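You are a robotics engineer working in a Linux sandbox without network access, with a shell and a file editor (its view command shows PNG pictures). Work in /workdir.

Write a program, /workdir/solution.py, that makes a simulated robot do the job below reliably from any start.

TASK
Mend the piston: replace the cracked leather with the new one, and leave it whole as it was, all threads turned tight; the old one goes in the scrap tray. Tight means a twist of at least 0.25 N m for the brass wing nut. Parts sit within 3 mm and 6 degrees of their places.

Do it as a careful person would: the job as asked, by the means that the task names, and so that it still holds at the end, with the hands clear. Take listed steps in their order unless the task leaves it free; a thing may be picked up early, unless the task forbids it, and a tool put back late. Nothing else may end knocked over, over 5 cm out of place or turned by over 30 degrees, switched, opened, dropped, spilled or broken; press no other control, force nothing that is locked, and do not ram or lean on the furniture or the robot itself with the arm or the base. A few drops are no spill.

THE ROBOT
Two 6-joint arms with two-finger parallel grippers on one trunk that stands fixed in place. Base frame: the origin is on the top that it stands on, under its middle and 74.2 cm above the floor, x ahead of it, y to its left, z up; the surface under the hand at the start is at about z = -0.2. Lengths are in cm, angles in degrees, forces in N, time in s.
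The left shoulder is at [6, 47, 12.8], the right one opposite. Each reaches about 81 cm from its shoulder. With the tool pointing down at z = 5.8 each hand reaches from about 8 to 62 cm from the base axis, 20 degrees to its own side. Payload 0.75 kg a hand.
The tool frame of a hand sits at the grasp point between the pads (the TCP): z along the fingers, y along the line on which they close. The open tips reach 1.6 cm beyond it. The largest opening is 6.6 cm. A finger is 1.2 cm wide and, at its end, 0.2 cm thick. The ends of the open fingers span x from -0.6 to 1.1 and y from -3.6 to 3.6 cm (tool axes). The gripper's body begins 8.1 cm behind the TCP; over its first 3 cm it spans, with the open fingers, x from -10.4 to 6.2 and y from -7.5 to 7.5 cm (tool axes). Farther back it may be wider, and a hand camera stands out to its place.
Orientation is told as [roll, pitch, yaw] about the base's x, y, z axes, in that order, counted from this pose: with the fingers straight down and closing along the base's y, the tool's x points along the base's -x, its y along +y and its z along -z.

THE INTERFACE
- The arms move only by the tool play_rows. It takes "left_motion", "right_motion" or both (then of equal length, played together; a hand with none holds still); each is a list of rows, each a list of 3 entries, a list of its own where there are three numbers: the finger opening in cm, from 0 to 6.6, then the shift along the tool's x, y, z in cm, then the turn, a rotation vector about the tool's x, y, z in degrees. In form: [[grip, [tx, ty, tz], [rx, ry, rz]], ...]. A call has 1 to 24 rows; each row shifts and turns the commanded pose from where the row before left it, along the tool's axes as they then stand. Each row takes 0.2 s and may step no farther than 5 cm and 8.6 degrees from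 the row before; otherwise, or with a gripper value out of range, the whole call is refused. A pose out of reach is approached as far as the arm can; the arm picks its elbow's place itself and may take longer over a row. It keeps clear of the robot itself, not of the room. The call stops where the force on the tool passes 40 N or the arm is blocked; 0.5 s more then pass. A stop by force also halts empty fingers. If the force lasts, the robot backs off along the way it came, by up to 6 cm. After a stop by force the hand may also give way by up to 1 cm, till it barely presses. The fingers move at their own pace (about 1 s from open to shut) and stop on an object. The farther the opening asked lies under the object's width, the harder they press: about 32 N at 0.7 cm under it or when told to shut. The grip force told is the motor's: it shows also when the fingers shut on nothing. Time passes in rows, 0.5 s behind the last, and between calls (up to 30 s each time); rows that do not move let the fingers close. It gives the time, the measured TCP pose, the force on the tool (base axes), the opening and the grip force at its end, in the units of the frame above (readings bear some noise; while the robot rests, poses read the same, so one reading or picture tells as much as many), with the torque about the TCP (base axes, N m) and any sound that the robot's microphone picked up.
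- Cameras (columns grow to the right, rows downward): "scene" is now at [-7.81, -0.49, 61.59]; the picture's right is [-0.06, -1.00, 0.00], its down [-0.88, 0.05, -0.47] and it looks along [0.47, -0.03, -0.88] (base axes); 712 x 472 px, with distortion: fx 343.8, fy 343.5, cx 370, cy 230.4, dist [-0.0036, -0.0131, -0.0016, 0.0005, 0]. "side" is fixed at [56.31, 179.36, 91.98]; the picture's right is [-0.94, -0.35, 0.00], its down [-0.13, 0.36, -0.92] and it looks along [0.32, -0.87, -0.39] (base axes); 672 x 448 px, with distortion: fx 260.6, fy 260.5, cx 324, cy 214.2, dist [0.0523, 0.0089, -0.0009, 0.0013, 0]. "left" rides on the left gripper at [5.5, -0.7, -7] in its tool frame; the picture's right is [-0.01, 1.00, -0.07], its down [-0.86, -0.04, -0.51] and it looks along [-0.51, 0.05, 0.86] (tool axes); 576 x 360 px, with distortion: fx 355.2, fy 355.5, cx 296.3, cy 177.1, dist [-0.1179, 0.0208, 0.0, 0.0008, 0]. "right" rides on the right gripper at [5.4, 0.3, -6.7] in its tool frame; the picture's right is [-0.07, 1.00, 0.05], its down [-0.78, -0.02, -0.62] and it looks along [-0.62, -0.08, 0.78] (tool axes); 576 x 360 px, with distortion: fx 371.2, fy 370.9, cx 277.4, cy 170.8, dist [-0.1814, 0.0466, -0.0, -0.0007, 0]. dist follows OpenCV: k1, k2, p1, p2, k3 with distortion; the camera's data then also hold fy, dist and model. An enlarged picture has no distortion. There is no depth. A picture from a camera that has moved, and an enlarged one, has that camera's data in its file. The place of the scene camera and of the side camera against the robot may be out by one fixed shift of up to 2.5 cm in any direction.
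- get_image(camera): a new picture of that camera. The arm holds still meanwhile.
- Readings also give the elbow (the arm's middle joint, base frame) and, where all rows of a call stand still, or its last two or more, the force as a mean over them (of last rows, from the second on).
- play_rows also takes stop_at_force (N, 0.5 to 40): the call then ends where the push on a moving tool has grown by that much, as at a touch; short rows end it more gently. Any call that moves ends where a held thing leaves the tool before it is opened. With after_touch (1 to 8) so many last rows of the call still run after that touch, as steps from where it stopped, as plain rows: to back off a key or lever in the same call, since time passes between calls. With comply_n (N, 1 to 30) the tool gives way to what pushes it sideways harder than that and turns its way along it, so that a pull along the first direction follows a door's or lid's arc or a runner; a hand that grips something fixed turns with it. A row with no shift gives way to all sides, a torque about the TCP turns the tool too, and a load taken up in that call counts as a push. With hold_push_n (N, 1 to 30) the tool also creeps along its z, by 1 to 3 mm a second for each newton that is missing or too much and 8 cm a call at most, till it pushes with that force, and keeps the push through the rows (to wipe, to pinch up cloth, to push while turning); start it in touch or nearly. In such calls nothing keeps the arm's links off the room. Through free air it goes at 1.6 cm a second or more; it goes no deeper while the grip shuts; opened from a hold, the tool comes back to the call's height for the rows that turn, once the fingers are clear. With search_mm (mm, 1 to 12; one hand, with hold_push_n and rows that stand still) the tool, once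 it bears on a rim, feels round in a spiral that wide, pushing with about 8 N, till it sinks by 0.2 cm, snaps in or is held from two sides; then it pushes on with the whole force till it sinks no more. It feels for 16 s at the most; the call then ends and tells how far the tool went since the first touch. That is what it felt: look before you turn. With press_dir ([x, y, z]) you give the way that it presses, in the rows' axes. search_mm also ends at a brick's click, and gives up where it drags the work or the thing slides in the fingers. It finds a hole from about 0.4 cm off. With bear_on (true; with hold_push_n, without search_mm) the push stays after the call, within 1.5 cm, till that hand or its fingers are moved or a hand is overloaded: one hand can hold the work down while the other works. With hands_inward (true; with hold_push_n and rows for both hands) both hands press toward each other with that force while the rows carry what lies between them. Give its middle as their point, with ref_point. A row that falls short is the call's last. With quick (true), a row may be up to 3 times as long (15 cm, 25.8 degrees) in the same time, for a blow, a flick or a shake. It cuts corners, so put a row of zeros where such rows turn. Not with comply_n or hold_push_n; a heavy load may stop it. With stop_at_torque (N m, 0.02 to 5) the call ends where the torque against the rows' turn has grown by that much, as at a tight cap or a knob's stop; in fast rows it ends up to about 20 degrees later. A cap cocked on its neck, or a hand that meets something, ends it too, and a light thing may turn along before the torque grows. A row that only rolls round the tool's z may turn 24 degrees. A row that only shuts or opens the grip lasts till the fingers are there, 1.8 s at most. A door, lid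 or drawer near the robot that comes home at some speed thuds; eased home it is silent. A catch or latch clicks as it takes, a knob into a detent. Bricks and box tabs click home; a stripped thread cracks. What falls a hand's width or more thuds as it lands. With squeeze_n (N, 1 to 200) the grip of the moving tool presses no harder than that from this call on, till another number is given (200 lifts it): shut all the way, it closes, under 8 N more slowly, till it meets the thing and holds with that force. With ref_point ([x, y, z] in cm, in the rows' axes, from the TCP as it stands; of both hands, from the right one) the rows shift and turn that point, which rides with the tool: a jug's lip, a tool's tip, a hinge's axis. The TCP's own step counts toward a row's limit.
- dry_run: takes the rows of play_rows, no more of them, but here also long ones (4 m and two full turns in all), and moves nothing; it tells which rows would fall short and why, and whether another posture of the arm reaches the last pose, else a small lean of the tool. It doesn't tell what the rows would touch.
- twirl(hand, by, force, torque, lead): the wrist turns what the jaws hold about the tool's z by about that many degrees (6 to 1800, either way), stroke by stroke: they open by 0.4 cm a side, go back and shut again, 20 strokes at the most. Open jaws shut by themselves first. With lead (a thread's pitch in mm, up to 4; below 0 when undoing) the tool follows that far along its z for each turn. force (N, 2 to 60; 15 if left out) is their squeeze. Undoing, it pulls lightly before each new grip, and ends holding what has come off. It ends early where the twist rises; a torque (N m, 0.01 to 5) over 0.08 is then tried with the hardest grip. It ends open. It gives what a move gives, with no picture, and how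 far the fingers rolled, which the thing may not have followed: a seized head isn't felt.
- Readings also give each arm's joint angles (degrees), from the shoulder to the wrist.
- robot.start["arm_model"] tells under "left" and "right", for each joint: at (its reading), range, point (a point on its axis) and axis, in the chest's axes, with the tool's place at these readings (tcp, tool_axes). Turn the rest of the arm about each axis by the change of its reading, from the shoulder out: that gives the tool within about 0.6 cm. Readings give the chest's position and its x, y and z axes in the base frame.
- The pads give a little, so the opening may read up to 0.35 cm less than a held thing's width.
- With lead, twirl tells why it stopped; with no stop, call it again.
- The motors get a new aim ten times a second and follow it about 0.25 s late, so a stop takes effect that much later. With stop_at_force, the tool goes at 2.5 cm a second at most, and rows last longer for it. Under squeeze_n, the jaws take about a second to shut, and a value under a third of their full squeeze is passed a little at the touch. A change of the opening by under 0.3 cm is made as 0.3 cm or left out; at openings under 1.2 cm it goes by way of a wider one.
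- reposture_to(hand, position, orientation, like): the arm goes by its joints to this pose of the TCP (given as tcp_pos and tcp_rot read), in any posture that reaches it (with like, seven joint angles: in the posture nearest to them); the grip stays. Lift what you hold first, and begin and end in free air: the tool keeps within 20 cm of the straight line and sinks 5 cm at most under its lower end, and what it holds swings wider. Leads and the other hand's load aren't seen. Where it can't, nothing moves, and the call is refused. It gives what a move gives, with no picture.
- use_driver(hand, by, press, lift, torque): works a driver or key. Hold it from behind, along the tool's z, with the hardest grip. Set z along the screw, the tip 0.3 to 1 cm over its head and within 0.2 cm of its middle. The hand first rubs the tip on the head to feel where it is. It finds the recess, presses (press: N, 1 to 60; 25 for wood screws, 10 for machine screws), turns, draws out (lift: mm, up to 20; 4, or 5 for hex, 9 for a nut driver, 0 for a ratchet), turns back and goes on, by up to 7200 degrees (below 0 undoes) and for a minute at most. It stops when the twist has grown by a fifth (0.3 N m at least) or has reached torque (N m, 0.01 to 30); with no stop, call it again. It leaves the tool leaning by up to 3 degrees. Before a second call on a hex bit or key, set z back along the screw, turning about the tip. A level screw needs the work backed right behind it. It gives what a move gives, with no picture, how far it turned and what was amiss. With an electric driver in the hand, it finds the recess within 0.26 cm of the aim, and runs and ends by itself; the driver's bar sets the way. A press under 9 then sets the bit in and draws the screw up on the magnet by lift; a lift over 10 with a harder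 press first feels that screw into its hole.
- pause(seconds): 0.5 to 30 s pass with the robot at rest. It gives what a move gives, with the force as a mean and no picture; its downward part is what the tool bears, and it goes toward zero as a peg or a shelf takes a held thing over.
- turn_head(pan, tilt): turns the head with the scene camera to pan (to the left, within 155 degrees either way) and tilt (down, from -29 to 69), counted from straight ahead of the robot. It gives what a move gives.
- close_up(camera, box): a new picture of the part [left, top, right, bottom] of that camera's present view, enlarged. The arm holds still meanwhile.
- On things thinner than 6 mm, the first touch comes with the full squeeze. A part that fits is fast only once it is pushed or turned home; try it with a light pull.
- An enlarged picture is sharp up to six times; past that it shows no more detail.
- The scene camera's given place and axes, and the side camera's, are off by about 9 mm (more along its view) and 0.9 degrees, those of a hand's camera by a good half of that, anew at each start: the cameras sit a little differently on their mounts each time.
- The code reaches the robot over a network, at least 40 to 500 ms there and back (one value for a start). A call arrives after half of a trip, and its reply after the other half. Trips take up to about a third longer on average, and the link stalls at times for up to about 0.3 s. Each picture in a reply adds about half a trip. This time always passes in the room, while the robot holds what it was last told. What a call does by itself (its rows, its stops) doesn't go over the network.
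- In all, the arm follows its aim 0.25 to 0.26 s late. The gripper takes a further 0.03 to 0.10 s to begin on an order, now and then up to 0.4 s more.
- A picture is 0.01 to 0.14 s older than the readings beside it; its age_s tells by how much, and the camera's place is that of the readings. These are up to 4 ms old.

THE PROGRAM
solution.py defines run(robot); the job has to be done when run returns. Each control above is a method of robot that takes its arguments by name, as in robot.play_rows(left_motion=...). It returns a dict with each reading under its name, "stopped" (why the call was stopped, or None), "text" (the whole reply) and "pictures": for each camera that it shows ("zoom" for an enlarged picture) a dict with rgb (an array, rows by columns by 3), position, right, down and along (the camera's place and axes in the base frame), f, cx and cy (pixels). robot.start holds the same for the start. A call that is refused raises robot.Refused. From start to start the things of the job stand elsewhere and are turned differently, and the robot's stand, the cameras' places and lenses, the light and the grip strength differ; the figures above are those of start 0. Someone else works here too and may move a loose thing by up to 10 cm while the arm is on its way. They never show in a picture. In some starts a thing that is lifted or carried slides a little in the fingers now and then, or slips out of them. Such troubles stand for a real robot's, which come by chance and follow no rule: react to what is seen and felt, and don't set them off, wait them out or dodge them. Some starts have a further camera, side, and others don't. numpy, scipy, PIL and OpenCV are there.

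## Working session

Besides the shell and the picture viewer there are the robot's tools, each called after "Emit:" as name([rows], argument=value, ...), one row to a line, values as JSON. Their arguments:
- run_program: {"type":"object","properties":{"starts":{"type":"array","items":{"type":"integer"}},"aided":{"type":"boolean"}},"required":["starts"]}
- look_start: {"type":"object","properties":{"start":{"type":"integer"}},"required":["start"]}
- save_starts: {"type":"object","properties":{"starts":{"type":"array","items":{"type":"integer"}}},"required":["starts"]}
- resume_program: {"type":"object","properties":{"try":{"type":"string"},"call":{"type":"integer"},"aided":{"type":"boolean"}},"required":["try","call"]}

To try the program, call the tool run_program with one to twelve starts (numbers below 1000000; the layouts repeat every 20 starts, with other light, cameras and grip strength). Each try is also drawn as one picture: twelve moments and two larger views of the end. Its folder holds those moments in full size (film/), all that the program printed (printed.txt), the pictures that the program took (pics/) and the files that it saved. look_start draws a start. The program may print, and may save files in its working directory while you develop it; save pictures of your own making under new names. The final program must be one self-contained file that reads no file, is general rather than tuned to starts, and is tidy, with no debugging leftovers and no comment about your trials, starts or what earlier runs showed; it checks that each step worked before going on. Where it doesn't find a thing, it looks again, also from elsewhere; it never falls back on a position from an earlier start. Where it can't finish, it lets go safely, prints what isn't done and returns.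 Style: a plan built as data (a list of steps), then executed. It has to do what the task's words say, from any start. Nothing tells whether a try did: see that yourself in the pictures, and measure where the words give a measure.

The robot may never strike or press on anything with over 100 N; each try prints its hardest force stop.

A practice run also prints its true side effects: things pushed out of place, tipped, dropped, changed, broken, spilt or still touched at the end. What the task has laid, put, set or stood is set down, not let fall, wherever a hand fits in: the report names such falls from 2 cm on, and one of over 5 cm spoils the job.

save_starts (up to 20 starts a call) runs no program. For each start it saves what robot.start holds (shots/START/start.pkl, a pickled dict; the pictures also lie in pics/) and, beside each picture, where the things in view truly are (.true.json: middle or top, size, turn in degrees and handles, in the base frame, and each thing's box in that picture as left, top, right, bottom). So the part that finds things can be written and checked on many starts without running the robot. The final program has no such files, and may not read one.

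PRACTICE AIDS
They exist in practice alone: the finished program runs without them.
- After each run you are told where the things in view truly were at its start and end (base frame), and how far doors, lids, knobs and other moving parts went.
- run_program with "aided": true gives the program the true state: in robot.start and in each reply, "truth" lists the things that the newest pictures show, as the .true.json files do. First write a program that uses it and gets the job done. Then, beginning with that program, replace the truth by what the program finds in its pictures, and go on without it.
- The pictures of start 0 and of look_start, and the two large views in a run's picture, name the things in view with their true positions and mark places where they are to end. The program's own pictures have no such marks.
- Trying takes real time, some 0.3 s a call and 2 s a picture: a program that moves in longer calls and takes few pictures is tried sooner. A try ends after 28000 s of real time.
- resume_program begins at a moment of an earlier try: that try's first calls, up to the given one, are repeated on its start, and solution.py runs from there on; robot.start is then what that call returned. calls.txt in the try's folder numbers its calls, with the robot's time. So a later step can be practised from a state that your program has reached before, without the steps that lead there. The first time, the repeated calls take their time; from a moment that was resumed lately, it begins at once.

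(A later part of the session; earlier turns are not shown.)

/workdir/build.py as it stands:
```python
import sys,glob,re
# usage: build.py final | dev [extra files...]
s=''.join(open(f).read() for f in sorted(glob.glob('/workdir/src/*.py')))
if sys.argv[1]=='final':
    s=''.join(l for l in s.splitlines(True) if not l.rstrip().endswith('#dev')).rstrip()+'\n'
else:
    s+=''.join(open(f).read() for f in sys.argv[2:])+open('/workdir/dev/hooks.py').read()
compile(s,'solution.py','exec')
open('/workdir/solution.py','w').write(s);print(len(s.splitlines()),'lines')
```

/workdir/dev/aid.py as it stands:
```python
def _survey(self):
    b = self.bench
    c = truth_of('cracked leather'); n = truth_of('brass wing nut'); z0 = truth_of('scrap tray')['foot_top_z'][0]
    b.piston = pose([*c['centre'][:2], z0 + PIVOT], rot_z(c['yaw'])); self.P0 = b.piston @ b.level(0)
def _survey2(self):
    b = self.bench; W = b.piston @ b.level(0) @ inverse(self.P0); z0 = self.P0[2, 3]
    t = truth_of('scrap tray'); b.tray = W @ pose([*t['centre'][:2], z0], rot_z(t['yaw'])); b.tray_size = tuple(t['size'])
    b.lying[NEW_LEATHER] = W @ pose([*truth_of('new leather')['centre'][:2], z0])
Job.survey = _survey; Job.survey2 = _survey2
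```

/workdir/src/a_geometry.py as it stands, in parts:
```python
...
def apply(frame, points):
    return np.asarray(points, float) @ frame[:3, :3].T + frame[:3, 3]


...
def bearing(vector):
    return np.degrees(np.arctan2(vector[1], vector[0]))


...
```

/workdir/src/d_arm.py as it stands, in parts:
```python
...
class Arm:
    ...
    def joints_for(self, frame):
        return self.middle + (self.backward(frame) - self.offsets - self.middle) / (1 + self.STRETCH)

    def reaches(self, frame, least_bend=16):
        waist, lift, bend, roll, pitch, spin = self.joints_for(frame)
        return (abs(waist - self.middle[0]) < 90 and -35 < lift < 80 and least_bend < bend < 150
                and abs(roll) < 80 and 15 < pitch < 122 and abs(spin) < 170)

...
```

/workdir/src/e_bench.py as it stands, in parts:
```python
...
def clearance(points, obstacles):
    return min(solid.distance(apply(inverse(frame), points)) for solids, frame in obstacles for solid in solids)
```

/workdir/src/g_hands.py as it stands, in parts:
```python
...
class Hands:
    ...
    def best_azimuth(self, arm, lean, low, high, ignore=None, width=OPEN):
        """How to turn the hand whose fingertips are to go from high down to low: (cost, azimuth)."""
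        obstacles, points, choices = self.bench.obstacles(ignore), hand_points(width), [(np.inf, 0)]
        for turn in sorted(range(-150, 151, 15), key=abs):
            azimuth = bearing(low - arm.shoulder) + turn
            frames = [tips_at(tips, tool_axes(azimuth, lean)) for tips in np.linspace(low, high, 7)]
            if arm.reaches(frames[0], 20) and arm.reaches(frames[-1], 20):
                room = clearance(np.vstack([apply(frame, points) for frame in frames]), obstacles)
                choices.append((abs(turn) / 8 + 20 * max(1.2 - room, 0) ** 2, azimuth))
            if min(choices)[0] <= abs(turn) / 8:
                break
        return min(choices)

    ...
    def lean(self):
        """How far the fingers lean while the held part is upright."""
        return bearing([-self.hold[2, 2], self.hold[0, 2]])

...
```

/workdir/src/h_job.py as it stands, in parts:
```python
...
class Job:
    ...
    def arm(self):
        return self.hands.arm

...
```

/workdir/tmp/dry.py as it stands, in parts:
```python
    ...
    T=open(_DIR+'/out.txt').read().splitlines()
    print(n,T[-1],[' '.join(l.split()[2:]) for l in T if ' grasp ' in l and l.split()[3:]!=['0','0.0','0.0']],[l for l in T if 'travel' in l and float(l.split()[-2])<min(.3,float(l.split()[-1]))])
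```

```bash
cd /workdir && python - <<'E'
p='/workdir/src/g_hands.py';s=open(p).read()
s=s.replace("bearing([-self.hold[2, 2], self.hold[0, 2]])","bearing(-self.hold[[2, 0], 2])")
s=s.replace('''            if arm.reaches(frames[0], 20) and arm.reaches(frames[-1], 20):
                room = clearance(np.vstack([apply(frame, points) for frame in frames]), obstacles)
                choices.append((abs(turn) / 8 + 20 * max(1.2 - room, 0) ** 2, azimuth))
''','''            if arm.reaches(frames[0], 12) and arm.reaches(frames[-1], 12):
                room = clearance(np.vstack([apply(frame, points) for frame in frames]), obstacles)
                stretch = max(26 - arm.joints_for(frames[-1])[2], 0)
                choices.append((abs(turn) / 8 + 20 * max(1.2 - room, 0) ** 2 + stretch ** 2 / 3, azimuth))
''')
open(p,'w').write(s)
p='/workdir/tmp/dry.py';s=open(p).read()
s=s.replace("if 'travel' in l","if ' travel ' in l")
open(p,'w').write(s)
E
python build.py dev dev/aid.py; python tmp/dry.py 13 1 5 0 11 19 2>&1 | cut -c1-700
```

```text
1325 lines
13 [419] END calls 420 pics 76 clock 926.4 cpu 6.243 ['left 0 0.0 0.009', 'left 0 0.0 7.738', 'left 12 0.0 17.172', 'left 0 -30.0 5.822', 'left 0 0.0 7.738', 'left 0 0.0 0.178'] []
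1 [416] END calls 417 pics 75 clock 931.2 cpu 7.972 ['left 0 0.0 0.298', 'left 0 0.0 1.688', 'left 0 0.0 1.697', 'left 6 0.0 18.138', 'right 6 0.0 20.338', 'right 12 0.0 16.215', 'right 6 0.0 17.462', 'left 0 0.0 11.697', 'left 0 0.0 1.688', 'left 0 15.0 2.173'] []
5 [421] END calls 422 pics 76 clock 931.2 cpu 6.805 ['right 0 0.0 6.889', 'right 0 0.0 4.723', 'right 0 -75.0 13.011', 'right 0 45.0 12.531'] []
0 [422] END calls 423 pics 76 clock 937.1 cpu 6.309 ['left 0 0.0 4.468', 'right 0 0.0 13.69', 'left 0 0.0 10.596', 'left 0 0.0 4.468', 'left 0 15.0 1.875'] []
11 [424] END calls 425 pics 76 clock 940.3 cpu 7.817 ['right 0 0.0 0.206', 'right 0 0.0 0.4', 'right 0 0.0 0.733', 'right 0 0.0 12.535', 'right 0 0.0 12.443', 'right 6 0.0 10.831', 'right 0 -75.0 26.163', 'right 0 30.0 4.666', 'right 0 -15.0 2.679', 'right 0 0.0 0.206'] []
19 [422] END calls 423 pics 76 clock 932.9 cpu 7.126 ['right 0 0.0 1.412', 'right 0 0.0 0.508', 'left 0 0.0 10.0', 'right 0 -15.0 15.375', 'right 0 0.0 3.23', 'right 0 0.0 0.296'] []
```

Emit:
run_program(starts=[13,0,1,9], aided=true)

```text
start 13: the program ran to its end; ended at 408 s after 223 calls; force stops 0; side effects: pp valve is still touched; picture: runs/009_start13/film.png
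truly, at the start (base frame, cm): new leather middle [23.3, 0.2, 0.5], turned -141.0 degrees; brass follower middle [18.8, 8.3, 8.9], turned -85.0 degrees; red rubber valve middle [18.8, 8.3, 10.8], turned -85.0 degrees; steel valve guard middle [18.8, 8.3, 12.2], turned -85.0 degrees; white spacer middle [18.8, 8.3, 13.5], turned -85.0 degrees; brass wing nut middle [18.8, 8.3, 15.3], turned -85.0 degrees; cracked leather middle [18.8, 8.3, 8.1], turned -85.0 degrees; scrap tray top [22.8, -12.8, 0.1], turned -95.0 degrees; scrap tray middle [22.8, -12.8, 1.1], turned -95.0 degrees; piston leaflet middle [47.0, -0.1, 13.5], turned -72.0 degrees
truly, at the end (base frame, cm): new leather middle [18.8, 8.3, 8.1], turned -144.0 degrees; brass follower middle [18.8, 8.2, 8.9], turned -80.0 degrees; red rubber valve middle [5.4, 23.8, 0.3], turned -104.0 degrees; steel valve guard middle [21.8, 25.4, 0.4], turned -67.0 degrees; white spacer middle [5.0, 11.7, 0.2], turned -88.0 degrees; brass wing nut middle [12.7, 20.8, 0.9], turned 67.0 degrees; cracked leather middle [22.8, -12.6, 0.9], turned -87.0 degrees; scrap tray top [22.8, -12.8, 0.1], turned -95.0 degrees; scrap tray middle [22.8, -12.8, 1.1], turned -95.0 degrees; piston leaflet middle [47.0, -0.1, 13.5], turned -72.0 degrees
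Traceback (most recent call last):
  File "solution.py", line 1321, in run
    try: _run(Recorder(robot))
         ~~~~^^^^^^^^^^^^^^^^^
  File "solution.py", line 1268, in run
    getattr(job, action)(*parts)
    ~~~~~~~~~~~~~~~~~~~~^^^^^^^^
  File "solution.py", line 1248, in mount
    self.pick_up(part, self.over_rod(part))
    ~~~~~~~~~~~~^^^^^^^^^^^^^^^^^^^^^^^^^^^
  File "solution.py", line 1067, in pick_up
    self.reach_for(part, place, axes)
    ~~~~~~~~~~~~~~^^^^^^^^^^^^^^^^^^^
  File "solution.py", line 1034, in reach_for
    self.hands.close_on(part, place, 20)
    ~~~~~~~~~~~~~~~~~~~^^^^^^^^^^^^^^^^^
  File "solution.py", line 851, in close_on
    self.check_grip()
    ~~~~~~~~~~~~~~~^^
  File "solution.py", line 855, in check_grip
    raise Trouble(f"the {self.held.name} is not in the fingers")
<run_path>.Trouble: the red rubber valve is not in the fingers

start 0: the program ran to its end; ended at 414 s after 212 calls; force stops 0; side effects: pp valve is still touched; picture: runs/009_start0/film.png
truly, at the start (base frame, cm): new leather middle [24.7, 15.8, 0.6], turned -55.0 degrees; brass follower middle [16.9, 4.7, 8.9], turned -94.0 degrees; red rubber valve middle [16.9, 4.7, 10.7], turned -94.0 degrees; steel valve guard middle [16.9, 4.7, 12.1], turned -94.0 degrees; white spacer middle [16.9, 4.7, 13.3], turned -94.0 degrees; brass wing nut middle [16.9, 4.7, 15.1], turned -94.0 degrees; cracked leather middle [16.9, 4.7, 8.1], turned -94.0 degrees; scrap tray top [17.1, -16.3, 0.3], turned -96.0 degrees; piston leaflet middle [40.8, -3.9, 13.5], turned -89.0 degrees; scrap tray middle [17.1, -16.3, 1.3], turned -96.0 degrees
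truly, at the end (base frame, cm): new leather middle [17.0, 4.7, 8.1], turned -71.0 degrees; brass follower middle [17.0, 4.7, 8.9], turned -94.0 degrees; red rubber valve middle [4.8, 22.2, 0.5], turned -111.0 degrees; steel valve guard middle [21.6, 25.2, 0.5], turned -73.0 degrees; white spacer middle [4.8, 11.6, 0.4], turned -95.0 degrees; brass wing nut middle [13.9, 17.7, 1.1], turned 52.0 degrees; cracked leather middle [17.3, -15.9, 1.0], turned -118.0 degrees; scrap tray top [17.1, -16.3, 0.3], turned -96.0 degrees; scrap tray middle [17.1, -16.3, 1.3], turned -96.0 degrees; piston leaflet middle [40.8, -3.9, 13.5], turned -89.0 degrees
Traceback (most recent call last):
  File "solution.py", line 1321, in run
    try: _run(Recorder(robot))
         ~~~~^^^^^^^^^^^^^^^^^
  File "solution.py", line 1268, in run
    getattr(job, action)(*parts)
    ~~~~~~~~~~~~~~~~~~~~^^^^^^^^
  File "solution.py", line 1248, in mount
    self.pick_up(part, self.over_rod(part))
    ~~~~~~~~~~~~^^^^^^^^^^^^^^^^^^^^^^^^^^^
  File "solution.py", line 1067, in pick_up
    self.reach_for(part, place, axes)
    ~~~~~~~~~~~~~~^^^^^^^^^^^^^^^^^^^
  File "solution.py", line 1034, in reach_for
    self.hands.close_on(part, place, 20)
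    ~~~~~~~~~~~~~~~~~~~^^^^^^^^^^^^^^^^^
  File "solution.py", line 851, in close_on
    self.check_grip()
    ~~~~~~~~~~~~~~~^^
  File "solution.py", line 855, in check_grip
    raise Trouble(f"the {self.held.name} is not in the fingers")
<run_path>.Trouble: the red rubber valve is not in the fingers

start 1: the program ran to its end; ended at 197 s after 89 calls; force stops 0; side effects: pp nut is still touched; picture: runs/009_start1/film.png
truly, at the start (base frame, cm): new leather middle [44.2, 0.8, 0.8], turned 174.0 degrees; brass follower middle [31.6, 0.1, 9.7], turned -92.0 degrees; red rubber valve middle [31.6, 0.1, 11.6], turned -92.0 degrees; steel valve guard middle [31.6, 0.1, 13.1], turned -92.0 degrees; white spacer middle [31.6, 0.1, 14.4], turned -92.0 degrees; brass wing nut middle [31.6, 0.1, 16.4], turned -92.0 degrees; cracked leather middle [31.6, 0.1, 8.8], turned -92.0 degrees; scrap tray top [30.3, -24.1, 0.3], turned -93.0 degrees; scrap tray middle [30.3, -24.1, 1.4], turned -93.0 degrees
truly, at the end (base frame, cm): new leather middle [44.2, 0.8, 0.8], turned 174.0 degrees; brass follower middle [31.6, 0.1, 9.7], turned -92.0 degrees; red rubber valve middle [31.6, 0.1, 11.7], turned -92.0 degrees; steel valve guard middle [31.6, 0.1, 13.1], turned -92.0 degrees; white spacer middle [31.6, 0.1, 14.4], turned -92.0 degrees; brass wing nut middle [31.6, 0.1, 17.2], turned -46.0 degrees; cracked leather middle [31.6, 0.1, 8.8], turned -92.0 degrees; scrap tray top [30.3, -24.1, 0.3], turned -93.0 degrees; scrap tray middle [30.3, -24.1, 1.4], turned -93.0 degrees; piston leaflet middle [62.6, 10.7, 13.6], turned -103.0 degrees
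~~^^^^^^^^
  File "solution.py", line 1237, in lay_aside
    self.unscrew()
    ~~~~~~~~~~~~^^
  File "solution.py", line 1177, in unscrew
    self.turn_nut(rod, arm.joints[5] + 90)
    ~~~~~~~~~~~~~^^^^^^^^^^^^^^^^^^^^^^^^^
  File "solution.py", line 1160, in turn_nut
    self.spin(rod, angle, rise - push, **options)
    ~~~~~~~~~^^^^^^^^^^^^^^^^^^^^^^^^^^^^^^^^^^^^
  File "solution.py", line 1156, in spin
    self.arm.follow(path, free=self.hands.held is None, quick=step > 8, **options)
    ~~~~~~~~~~~~~~~^^^^^^^^^^^^^^^^^^^^^^^^^^^^^^^^^^^^^^^^^^^^^^^^^^^^^^^^^^^^^^^
  File "solution.py", line 667, in follow
    self.send(twists, quick=quick, **options)
    ~~~~~~~~~^^^^^^^^^^^^^^^^^^^^^^^^^^^^^^^^
  File "solution.py", line 655, in send
    raise Halted(reply["stopped"])
<run_path>.Halted: stopped in row 5 (right hand): the arm was blocked; the commanded pose is now the measured one

start 9: the program ran to its end; ended at 454 s after 241 calls; force stops 0; side effects: none; picture: runs/009_start9/film.png
truly, at the start (base frame, cm): new leather middle [26.2, 18.2, 0.7], turned -103.0 degrees; brass follower middle [25.3, -0.9, 8.8], turned -84.0 degrees; red rubber valve middle [25.3, -0.9, 10.6], turned -84.0 degrees; steel valve guard middle [25.3, -0.9, 11.9], turned -84.0 degrees; white spacer middle [25.3, -0.9, 13.1], turned -84.0 degrees; brass wing nut middle [25.3, -0.9, 14.9], turned -84.0 degrees; cracked leather middle [25.3, -0.9, 8.0], turned -84.0 degrees; scrap tray top [29.2, -21.0, 0.3], turned -78.0 degrees; scrap tray middle [29.2, -21.0, 1.2], turned -78.0 degrees; piston leaflet middle [53.8, 15.1, 12.8], turned -70.0 degrees
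truly, at the end (base frame, cm): new leather middle [25.3, -0.9, 8.0], turned -116.0 degrees; brass follower middle [1.1, -17.2, 1.1], turned -61.0 degrees; red rubber valve middle [16.7, -25.6, 0.6], turned -88.0 degrees; steel valve guard middle [6.2, -13.5, 0.6], turned -61.0 degrees; white spacer middle [15.3, -16.3, 0.5], turned -77.0 degrees; brass wing nut middle [13.7, -7.5, 1.1], turned -124.0 degrees; cracked leather middle [29.0, -20.8, 1.1], turned -103.0 degrees; scrap tray top [29.2, -21.0, 0.3], turned -78.0 degrees; scrap tray middle [29.2, -21.0, 1.2], turned -78.0 degrees; piston leaflet middle [53.8, 15.1, 12.8], turned -70.0 degrees
Traceback (most recent call last):
  File "solution.py", line 1321, in run
    try: _run(Recorder(robot))
         ~~~~^^^^^^^^^^^^^^^^^
  File "solution.py", line 1268, in run
    getattr(job, action)(*parts)
    ~~~~~~~~~~~~~~~~~~~~^^^^^^^^
  File "solution.py", line 1248, in mount
    self.pick_up(part, self.over_rod(part))
    ~~~~~~~~~~~~^^^^^^^^^^^^^^^^^^^^^^^^^^^
  File "solution.py", line 1066, in pick_up
    place = self.see_lying(part, self.arm.look())
  File "solution.py", line 1054, in see_lying
    raise Trouble(f"the {part.name} is not where it was")
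<run_path>.Trouble: the brass follower is not where it was
```

```bash
cd /workdir; for R in $(ls runs | tail -4); do echo == $R; grep -e STEP -e STOP -e NOTE -e "off path" runs/$R/out.txt | tail -4 | cut -c1-150; tail -3 runs/$R/out.txt | cut -c1-200; done
```

```text
== 009_start0
[156] STEP scrap cracked leather 305.6
[172] STEP mount new leather 336.3
[189] STEP mount brass follower 367.8
[207] STEP mount red rubber valve 403.3
<run_path>.Trouble: the red rubber valve is not in the fingers

[212] END calls 213 pics 50 clock 414.1 cpu 17.661
== 009_start1
[19] STEP survey2 42.7
[19] STEP lay_aside brass wing nut 42.7
[89] STOPPED play_rows stopped in row 5 (right hand): the arm was blocked; the commanded pose is now the measured one
[89] NOTE play_rows {'stops so far': 1}
<run_path>.Halted: stopped in row 5 (right hand): the arm was blocked; the commanded pose is now the measured one

[89] END calls 90 pics 24 clock 196.9 cpu 9.963
== 009_start13
[179] off path [ 0.22 -0.76  1.61 -0.14 -0.98  0.32]
[186] STEP mount new leather 341.9
[201] STEP mount brass follower 368.7
[218] STEP mount red rubber valve 397.6
<run_path>.Trouble: the red rubber valve is not in the fingers

[223] END calls 224 pics 52 clock 407.8 cpu 18.51
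== 009_start9
[188] STEP lay_aside brass follower 356.1
[203] STEP scrap cracked leather 384.0
[218] STEP mount new leather 411.9
[238] STEP mount brass follower 446.3
<run_path>.Trouble: the brass follower is not where it was

[241] END calls 242 pics 52 clock 453.7 cpu 18.245
```

```bash
cd /workdir && cat > tmp/o.sh <<'E'
#!/bin/bash
# o.sh RUN from to [grep-args]
f=$(ls -d /workdir/runs/*$1 2>/dev/null | tail -1)/out.txt; [ "$1" = r ] && f=/workdir/tmp/replay/out.txt
a=$2; b=$3; shift 3
awk -v a=$a -v b=$b '{if(match($0,/^\[[0-9]+\]/)) n=substr($0,2,RLENGTH-2)+0; if(n>=a&&n<=b)print}' $f | sed "s/'name': '[a-z ]*', //; s/'size.*'yaw'//; s/  */ /g; s/\[ /[/g; s/'foot_top_z'//" | grep "${@:-.}" | cut -c1-170
E
chmod +x tmp/o.sh; tmp/o.sh 009_start13 0 19 -e calib | tail -1; tmp/o.sh 009_start13 80 140 -v -e travel -e " rod " -e settle; echo; tmp/o.sh 009_start13 186 223 -v -e travel -e '^ '; echo;  tmp/o.sh 009_start1 74 89 -v -e travel -e '^ ' -e centre
```

```text
[19] calib 0.587 [0.9 -0.02 0.18 -2.45 0.8 -1.93 0.01 -0.04 0.44 -0.36 1.03 -3.24 0.03 -0.33 0.03 0.38 0.01] 1.013 res 0.665
[82] nut 0.47 0.813 80.607 [[14.8, 17.4], -3.0, 0]
[83] gripped brass wing nut 0.943 [0.11 0.06 0.34] 29.8
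[84] turned [0.01 -0.14 15.3 ] w 1.91 F [-0.4, -1.1, 0.3] T -0.1 spin -89 t 159.3
[85] pulled [-0. -0.15 15.31] w 1.91 F [0.7, 0.3, -15.3] T 0.0 spin -89 t 160.9
[85] {'centre': [18.8, 8.3, 16.2], : 176.0, 'tilt': 0, : [14.9, 17.5]}
[88] nut 0.474 0.892 -99.437 [[14.9, 17.5], 176.0, 0]
[89] gripped brass wing nut 0.943 [-0.08 -0.05 0.34] 30.2
[90] turned [-0.02 -0.13 15.4 ] w 1.91 F [1.2, -3.2, -0.5] T -0.05 spin -89 t 170.5
[91] pulled [-0.02 -0.13 15.41] w 1.91 F [0.1, -1.6, -19.5] T 0.0 spin -89 t 172.1
[91] {'centre': [18.8, 8.3, 16.3], : -4.0, 'tilt': 0, : [15.0, 17.5]}
[94] nut 0.469 0.979 80.188 [[15.0, 17.5], -4.0, 0]
[95] gripped brass wing nut 0.943 [0.14 0.04 0.36] 30.1
[96] turned [0.02 -0.14 15.49] w 1.91 F [1.6, -3.4, 2.1] T -0.07 spin -89 t 181.7
[97] pulled [0.02 -0.14 15.5 ] w 1.91 F [-0.2, 0.0, -18.7] T 0.02 spin -89 t 183.3
[97] {'centre': [18.8, 8.3, 16.3], : 176.0, 'tilt': 0, : [15.1, 17.6]}
[100] nut 0.482 1.064 -99.425 [[15.1, 17.6], 176.0, 0]
[101] gripped brass wing nut 0.943 [-0.11 -0.06 0.18] 30.0
[102] turned [0.04 -0.1 15.36] w 1.91 F [1.8, -4.1, 1.2] T -0.04 spin -90 t 193.2
[103] pulled [-0.02 -0.12 15.65] w 1.91 F [0.5, -0.6, -2.0] T 0.03 spin -90 t 194.8
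[103] {'centre': [18.8, 8.4, 16.6], : -3.0, 'tilt': 0, : [15.3, 17.9]}
[106] nut 0.427 1.073 80.952 [[15.1, 17.6], -3.0, 0]
[107] gripped brass wing nut 0.943 [0.14 0.11 0.33] 30.0
[108] turned [0.01 -0.18 15.53] w 1.91 F [1.2, 0.3, -0.6] T -0.02 spin -90 t 204.5
[109] pulled [-0.03 -0.22 15.88] w 1.91 F [0.6, -1.2, 0.0] T -0.02 spin -90 t 206.1
[109] {'centre': [18.7, 8.4, 16.8], : 177.0, 'tilt': 0, : [15.5, 18.1]}
[113] hold 0.479 [0.08 0.03 0.06 0.56 -1.16 0.24] tips in part [0.08 0.04 0.27] tilt 1.425 0
[114] down [12.26 20.85 0.22] w 1.91 F [-1.1, 3.2, 11.6] T -0.01 spin 18 t 217.8
[118] lying brass wing nut 0.529 [-0.07 0.05 0.04 0.25 -0.85 0.17] 0.003
[118] STEP lay_aside white spacer 221.2
[118] grasp left 0 0.0 0.0
[123] gripped white spacer 1.111 [-0.1 0.04 0.28] 17.2
[124] lifted [-0.17 0. 16.97] w 2.25 F [-0.8, 1.9, -3.5] T 0.02 spin 2 t 233.0
[126] hold 0.51 [-0.15 -0.01 0.16 -0.38 2.64 -0. ] tips in part [0.06 -0.01 0.13] tilt 2.519 0
[127] down [4.77 11.66 0.05] w 2.23 F [-0.3, 0.6, 11.8] T 0.02 spin -13 t 239.3
[131] lying white spacer 0.555 [-0.12 -0.19 0.3 0.03 -0.17 -0.01] 0.226
[131] STEP lay_aside steel valve guard 242.7
[131] grasp left 0 0.0 0.0
[135] gripped steel valve guard 2.079 [0.05 -0.03 0.57] 17.7
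[136] lifted [-0.02 -0.05 17.23] w 4.21 F [0.2, 1.7, -4.0] T -0.01 spin 2 t 255.5
[138] hold 0.559 [-0.04 0. -0.02 -1.58 1.83 0.04] tips in part [0.06 -0.01 0.6 ] tilt 2.475 0
[139] down [21.22 25.12 0.37] w 4.21 F [-1.0, 4.0, 14.5] T -0.05 spin 0 t 262.2

[186] lying cracked leather 0.468 [-0.04 -0. 0.06 0.21 0.35 0.01] -0.02
[186] STEP mount new leather 341.9
[186] grasp left 0 0.0 3.733
[188] lying new leather 0.54 [0.02 0.02 -0.19 0.72 0.04 -0.02] -0.187
[189] settle 0 [-0.21 -0.7 -0.25 -0.1 -0.1 -0.11]
[190] settle 0 [-0.6 0.71 -0.5 -0.15 0.04 -0.17]
[191] gripped new leather 2.726 [-0.09 0.07 0.49] 17.0
[194] hold 0.428 [-0.01 0.06 -0.09 -0.31 0.11 0.02] tips in part [-0.03 0.03 0.57] tilt 0.164 1
[194] rod 0.634 [-0.04 0.01 0.02 0.09 -0.03 0.16]
[195] settle 0 [-0.25 -0.41 -0.07 -0.02 -0.24 -0.02]
[196] enter [-0.07 -0.03 15.46] w 5.54 F [-0.3, 0.2, 1.2] T 0.01 spin 2 t 360.2
[196] short -0.002
[197] seated [0.02 -0.02 8.02] w 5.52 F [-0.6, -1.2, 5.9] T -0.01 spin 2 t 364.6
[197] seat short -0.049
[201] rod 0.567 [0.05 0.02 -0.01 0.22 -0.32 0.25]
[201] on rod 0.561 [0.02 0.07 0.01 2.48 -0.96 0. ] {'centre': [18.8, 8.3, 8.1], : -144.0, 'tilt': 0, : [7.3, 8.9]}
[201] STEP mount brass follower 368.7
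[201] grasp left 0 15.0 14.135
[203] lying brass follower 0.61 [0. -0. -0.04 -0.21 0.02 -0.01] -0.246
[206] settle 2 [-0.88 0.08 -0.28 0.28 -0.41 0.21]
[207] gripped brass follower 1.896 [0.04 -0.03 1.46] 17.9
[210] hold 0.543 [0.08 0.01 -0.05 -0.16 1.68 -0.01] tips in part [-0.09 -0.02 1.5 ] tilt 1.943 1
[210] rod 0.554 [0.06 0.05 0.09 -0.12 -0.07 0.18]
[212] settle 1 [0.11 -0.42 -0.59 -0.09 0.06 -0.04]
[213] enter [-0.1 -0.02 16.51] w 3.8 F [0.4, -0.5, -1.2] T 0.01 spin 2 t 389.0
[213] short 0.129
[214] seated [0. -0.03 9.05] w 3.82 F [-0.6, -0.5, 12.9] T -0.08 spin 2 t 393.4
[214] seat short -0.335
[218] rod 0.644 [0.06 0.01 0.02 0.12 -0.21 0.14]
[218] on rod 0.786 [-0.03 -0.01 0.07 -0.04 1.21 0. ] {'centre': [18.8, 8.2, 8.9], : -80.0, 'tilt': 0, : [7.7, 10.2]}
[218] STEP mount red rubber valve 397.6
[218] grasp left 0 0.0 0.553
[220] lying red rubber valve 0.652 [-0. -0.02 0.02 -0.25 -0.33 -0.02] -0.09
[222] settle 1 [0.14 0.08 -0.22 -0.1 0.47 -0.01]
[223] gripped red rubber valve 0.716 [-0.05 0.12 0.72] 19.3
[223] Traceback (most recent call last):
<run_path>.Trouble: the red rubber valve is not in the fingers

[223] END calls 224 pics 52 clock 407.8 cpu 18.51

[74] gripped brass wing nut 0.938 [-0.22 -0.07 0.29] 32.9
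[75] turned [0.04 0.17 15.07] w 2.0 F [4.2, 6.5, 2.2] T -0.08 spin -89 t 169.2
[76] pulled [0.05 0.17 15.08] w 2.0 F [-5.9, -11.9, -14.0] T -0.02 spin -90 t 171.2
[79] rod 0.61 [0.01 -0.08 -0.12 0.04 -0.25 -0.24]
[79] nut 0.47 0.765 -136.226 [[15.8, 18.4], 132.0, 0]
[81] settle 2 [-0.25 0.12 0.49 0. 0.4 -0.11]
[82] gripped brass wing nut 0.938 [0.2 0.07 0.64] 33.1
[83] turned [0.08 0.22 15.5 ] w 2.0 F [1.5, 3.1, -0.3] T -0.03 spin -90 t 184.9
[84] pulled [0.05 0.24 15.72] w 2.0 F [1.4, 2.8, 0.1] T -0.01 spin -90 t 187.0
[87] rod 0.613 [0.04 -0.04 -0.09 0.08 -0.17 -0.16]
[87] nut 0.463 0.826 44.02 [[15.8, 18.5], -48.0, 0]
[87] settle 0 [0.23 -0.6 0.68 -0.01 0.03 -0.03]
[88] gripped brass wing nut 0.938 [-0.22 -0.04 0.41] 33.0
[89] STOPPED play_rows stopped in row 5 (right hand): the arm was blocked; the commanded pose is now the measured one
[89] NOTE play_rows {'stops so far': 1}
[89] Traceback (most recent call last):
<run_path>.Halted: stopped in row 5 (right hand): the arm was blocked; the commanded pose is now the measured one

[89] END calls 90 pics 24 clock 196.9 cpu 9.963
```

```bash
cd /workdir && for s in 13 0 9 1; do grep settle runs/009_start$s/out.txt | awk '{printf "%s ",$3}'; echo; done; for s in 0 9; do tmp/o.sh 009_start$s 0 999 -e pulled | tail -3;  tmp/o.sh 009_start$s 115 999 -e short -e "gripped" -e lying -e "on rod" ; done
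```

```text
0 0 1 0 0 0 0 0 0 0 0 0 0 0 0 0 1 0 0 0 2 3 0 0 0 2 1 1 
0 0 0 0 0 0 0 0 0 0 0 0 0 0 0 1 2 0 0 2 0 0 1 0 3 1 
0 1 0 0 2 0 0 0 0 0 0 0 0 0 0 0 1 0 5 5 0 4 3 1 1 0 1 3 
0 0 1 0 0 0 0 1 0 1 2 0 
[85] pulled [0.08 -0.27 15.31] w 1.85 F [-0.8, 1.4, -14.3] T 0.05 spin -89 t 169.5
[91] pulled [0.08 -0.32 15.38] w 1.82 F [1.1, -3.6, -14.9] T 0.04 spin -90 t 181.6
[97] pulled [0.1 -0.14 15.82] w 1.82 F [0.3, -0.1, -1.8] T 0.01 spin -90 t 193.5
[117] lying white spacer 0.569 [-0.15 0.07 0.33 0.02 -0.04 -0.01] 0.316
[122] gripped steel valve guard 2.094 [0. 0.01 0.75] 18.5
[130] lying steel valve guard 0.76 [-0.09 0.04 -0.02 0.03 -0.01 -0. ] -0.252
[136] gripped red rubber valve 1.067 [0.08 -0.03 0.6 ] 17.6
[144] lying red rubber valve 0.602 [-0.1 -0.01 0.13 0.37 -0.13 -0.01] -0.039
[148] gripped brass follower 1.906 [-0. 0.01 1.36] 18.7
[156] lying brass follower 0.595 [-0.06 -0.01 0.08 -0.08 -0.07 -0. ] -0.149
[164] gripped cracked leather 2.76 [0.03 0.02 0.67] 18.6
[172] lying cracked leather 0.482 [-0.07 -0.01 0.04 -0.11 -0.22 -0. ] 0.365
[175] lying new leather 0.552 [-0.28 0.19 -0.05 0.16 0.46 -0.1 ] -0.049
[178] gripped new leather 2.791 [0.03 -0.02 0.57] 19.0
[184] short 0.047
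[185] seat short -0.095
[189] on rod 0.58 [0.06 0.01 -0. -1.28 -2.22 -0. ] {'centre': [17.0, 4.7, 8.1], : -71.0, 'tilt': 0, : [7.3, 8.9]}
[191] lying brass follower 0.582 [0.07 -0.01 -0.05 -0.15 -0.38 -0.03] -0.202
[193] gripped brass follower 1.906 [0.04 0.07 1.47] 18.8
[201] short 0.482
[202] short -0.088
[203] seat short -0.264
[207] on rod 0.735 [-0.1 -0.02 0.11 -0.29 0.23 0. ] {'centre': [17.0, 4.7, 8.9], : -94.0, 'tilt': 0, : [7.7, 10.1]}
[209] lying red rubber valve 0.619 [-0.04 0.01 0.04 -0.03 -0.29 -0.02] 0.005
[212] gripped red rubber valve 0.768 [0.03 0.01 0.59] 19.4
[118] pulled [0.11 0.2 15.31] w 1.82 F [0.2, 1.7, 0.0] T 0.04 spin -90 t 234.7
[124] pulled [0.14 0.18 15.66] w 1.81 F [-0.7, -1.0, -4.3] T -0.02 spin -90 t 246.7
[135] pulled [0.27 0.25 16.31] w 1.82 F [-2.1, -3.7, -2.6] T -0.04 spin -90 t 263.0
[116] gripped brass wing nut 0.938 [0.16 0.08 0.15] 24.7
[122] gripped brass wing nut 0.938 [-0.17 -0.09 0.33] 25.1
[133] gripped brass wing nut 0.938 [0.15 0.13 0.25] 25.4
[143] lying brass wing nut 0.536 [-0.07 -0.05 -0.06 0.27 -0.41 -0.09] -0.171
[152] gripped white spacer 1.088 [0.03 -0.03 0.29] 19.8
[160] lying white spacer 0.596 [0.07 -0.09 0.34 0.06 0.15 -0.02] 0.359
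[164] gripped steel valve guard 2.047 [0.05 -0.03 0.65] 19.4
[172] lying steel valve guard 0.745 [-0.04 -0.03 -0.01 -0.02 0.07 -0. ] -0.131
[180] gripped red rubber valve 1.041 [0.09 -0.05 0.59] 18.2
[188] lying red rubber valve 0.661 [0.02 -0.01 0.22 0.39 0.16 -0.01] 0.215
[195] gripped brass follower 1.856 [-0.06 -0.03 1.41] 19.4
[203] lying brass follower 0.59 [0.09 -0.1 0.3 -0.07 -0.33 0.06] 0.178
[210] gripped cracked leather 2.789 [-0.17 0.04 0.62] 18.6
[218] lying cracked leather 0.504 [0. 0. 0.13 -0.36 -0.15 0.02] 0.495
[221] lying new leather 0.539 [-0.43 0.36 0.01 0.53 0.74 -0. ] 0.013
[225] gripped new leather 2.738 [0.07 -0.04 0.53] 18.6
[233] short 0.061
[234] seat short -0.114
[238] on rod 0.605 [-0.01 -0.05 0.05 -2.23 0.42 0. ] {'centre': [25.3, -0.9, 8.0], : -116.0, 'tilt': 0, : [7.2, 8.8]}
[241] lying brass follower 0.11 [0.49 0.57 0. 0.14 -0.04 -0. ] 0.183
 place = self.see_lying(part, self.arm.look())
 File "solution.py", line 1054, in see_lying
```

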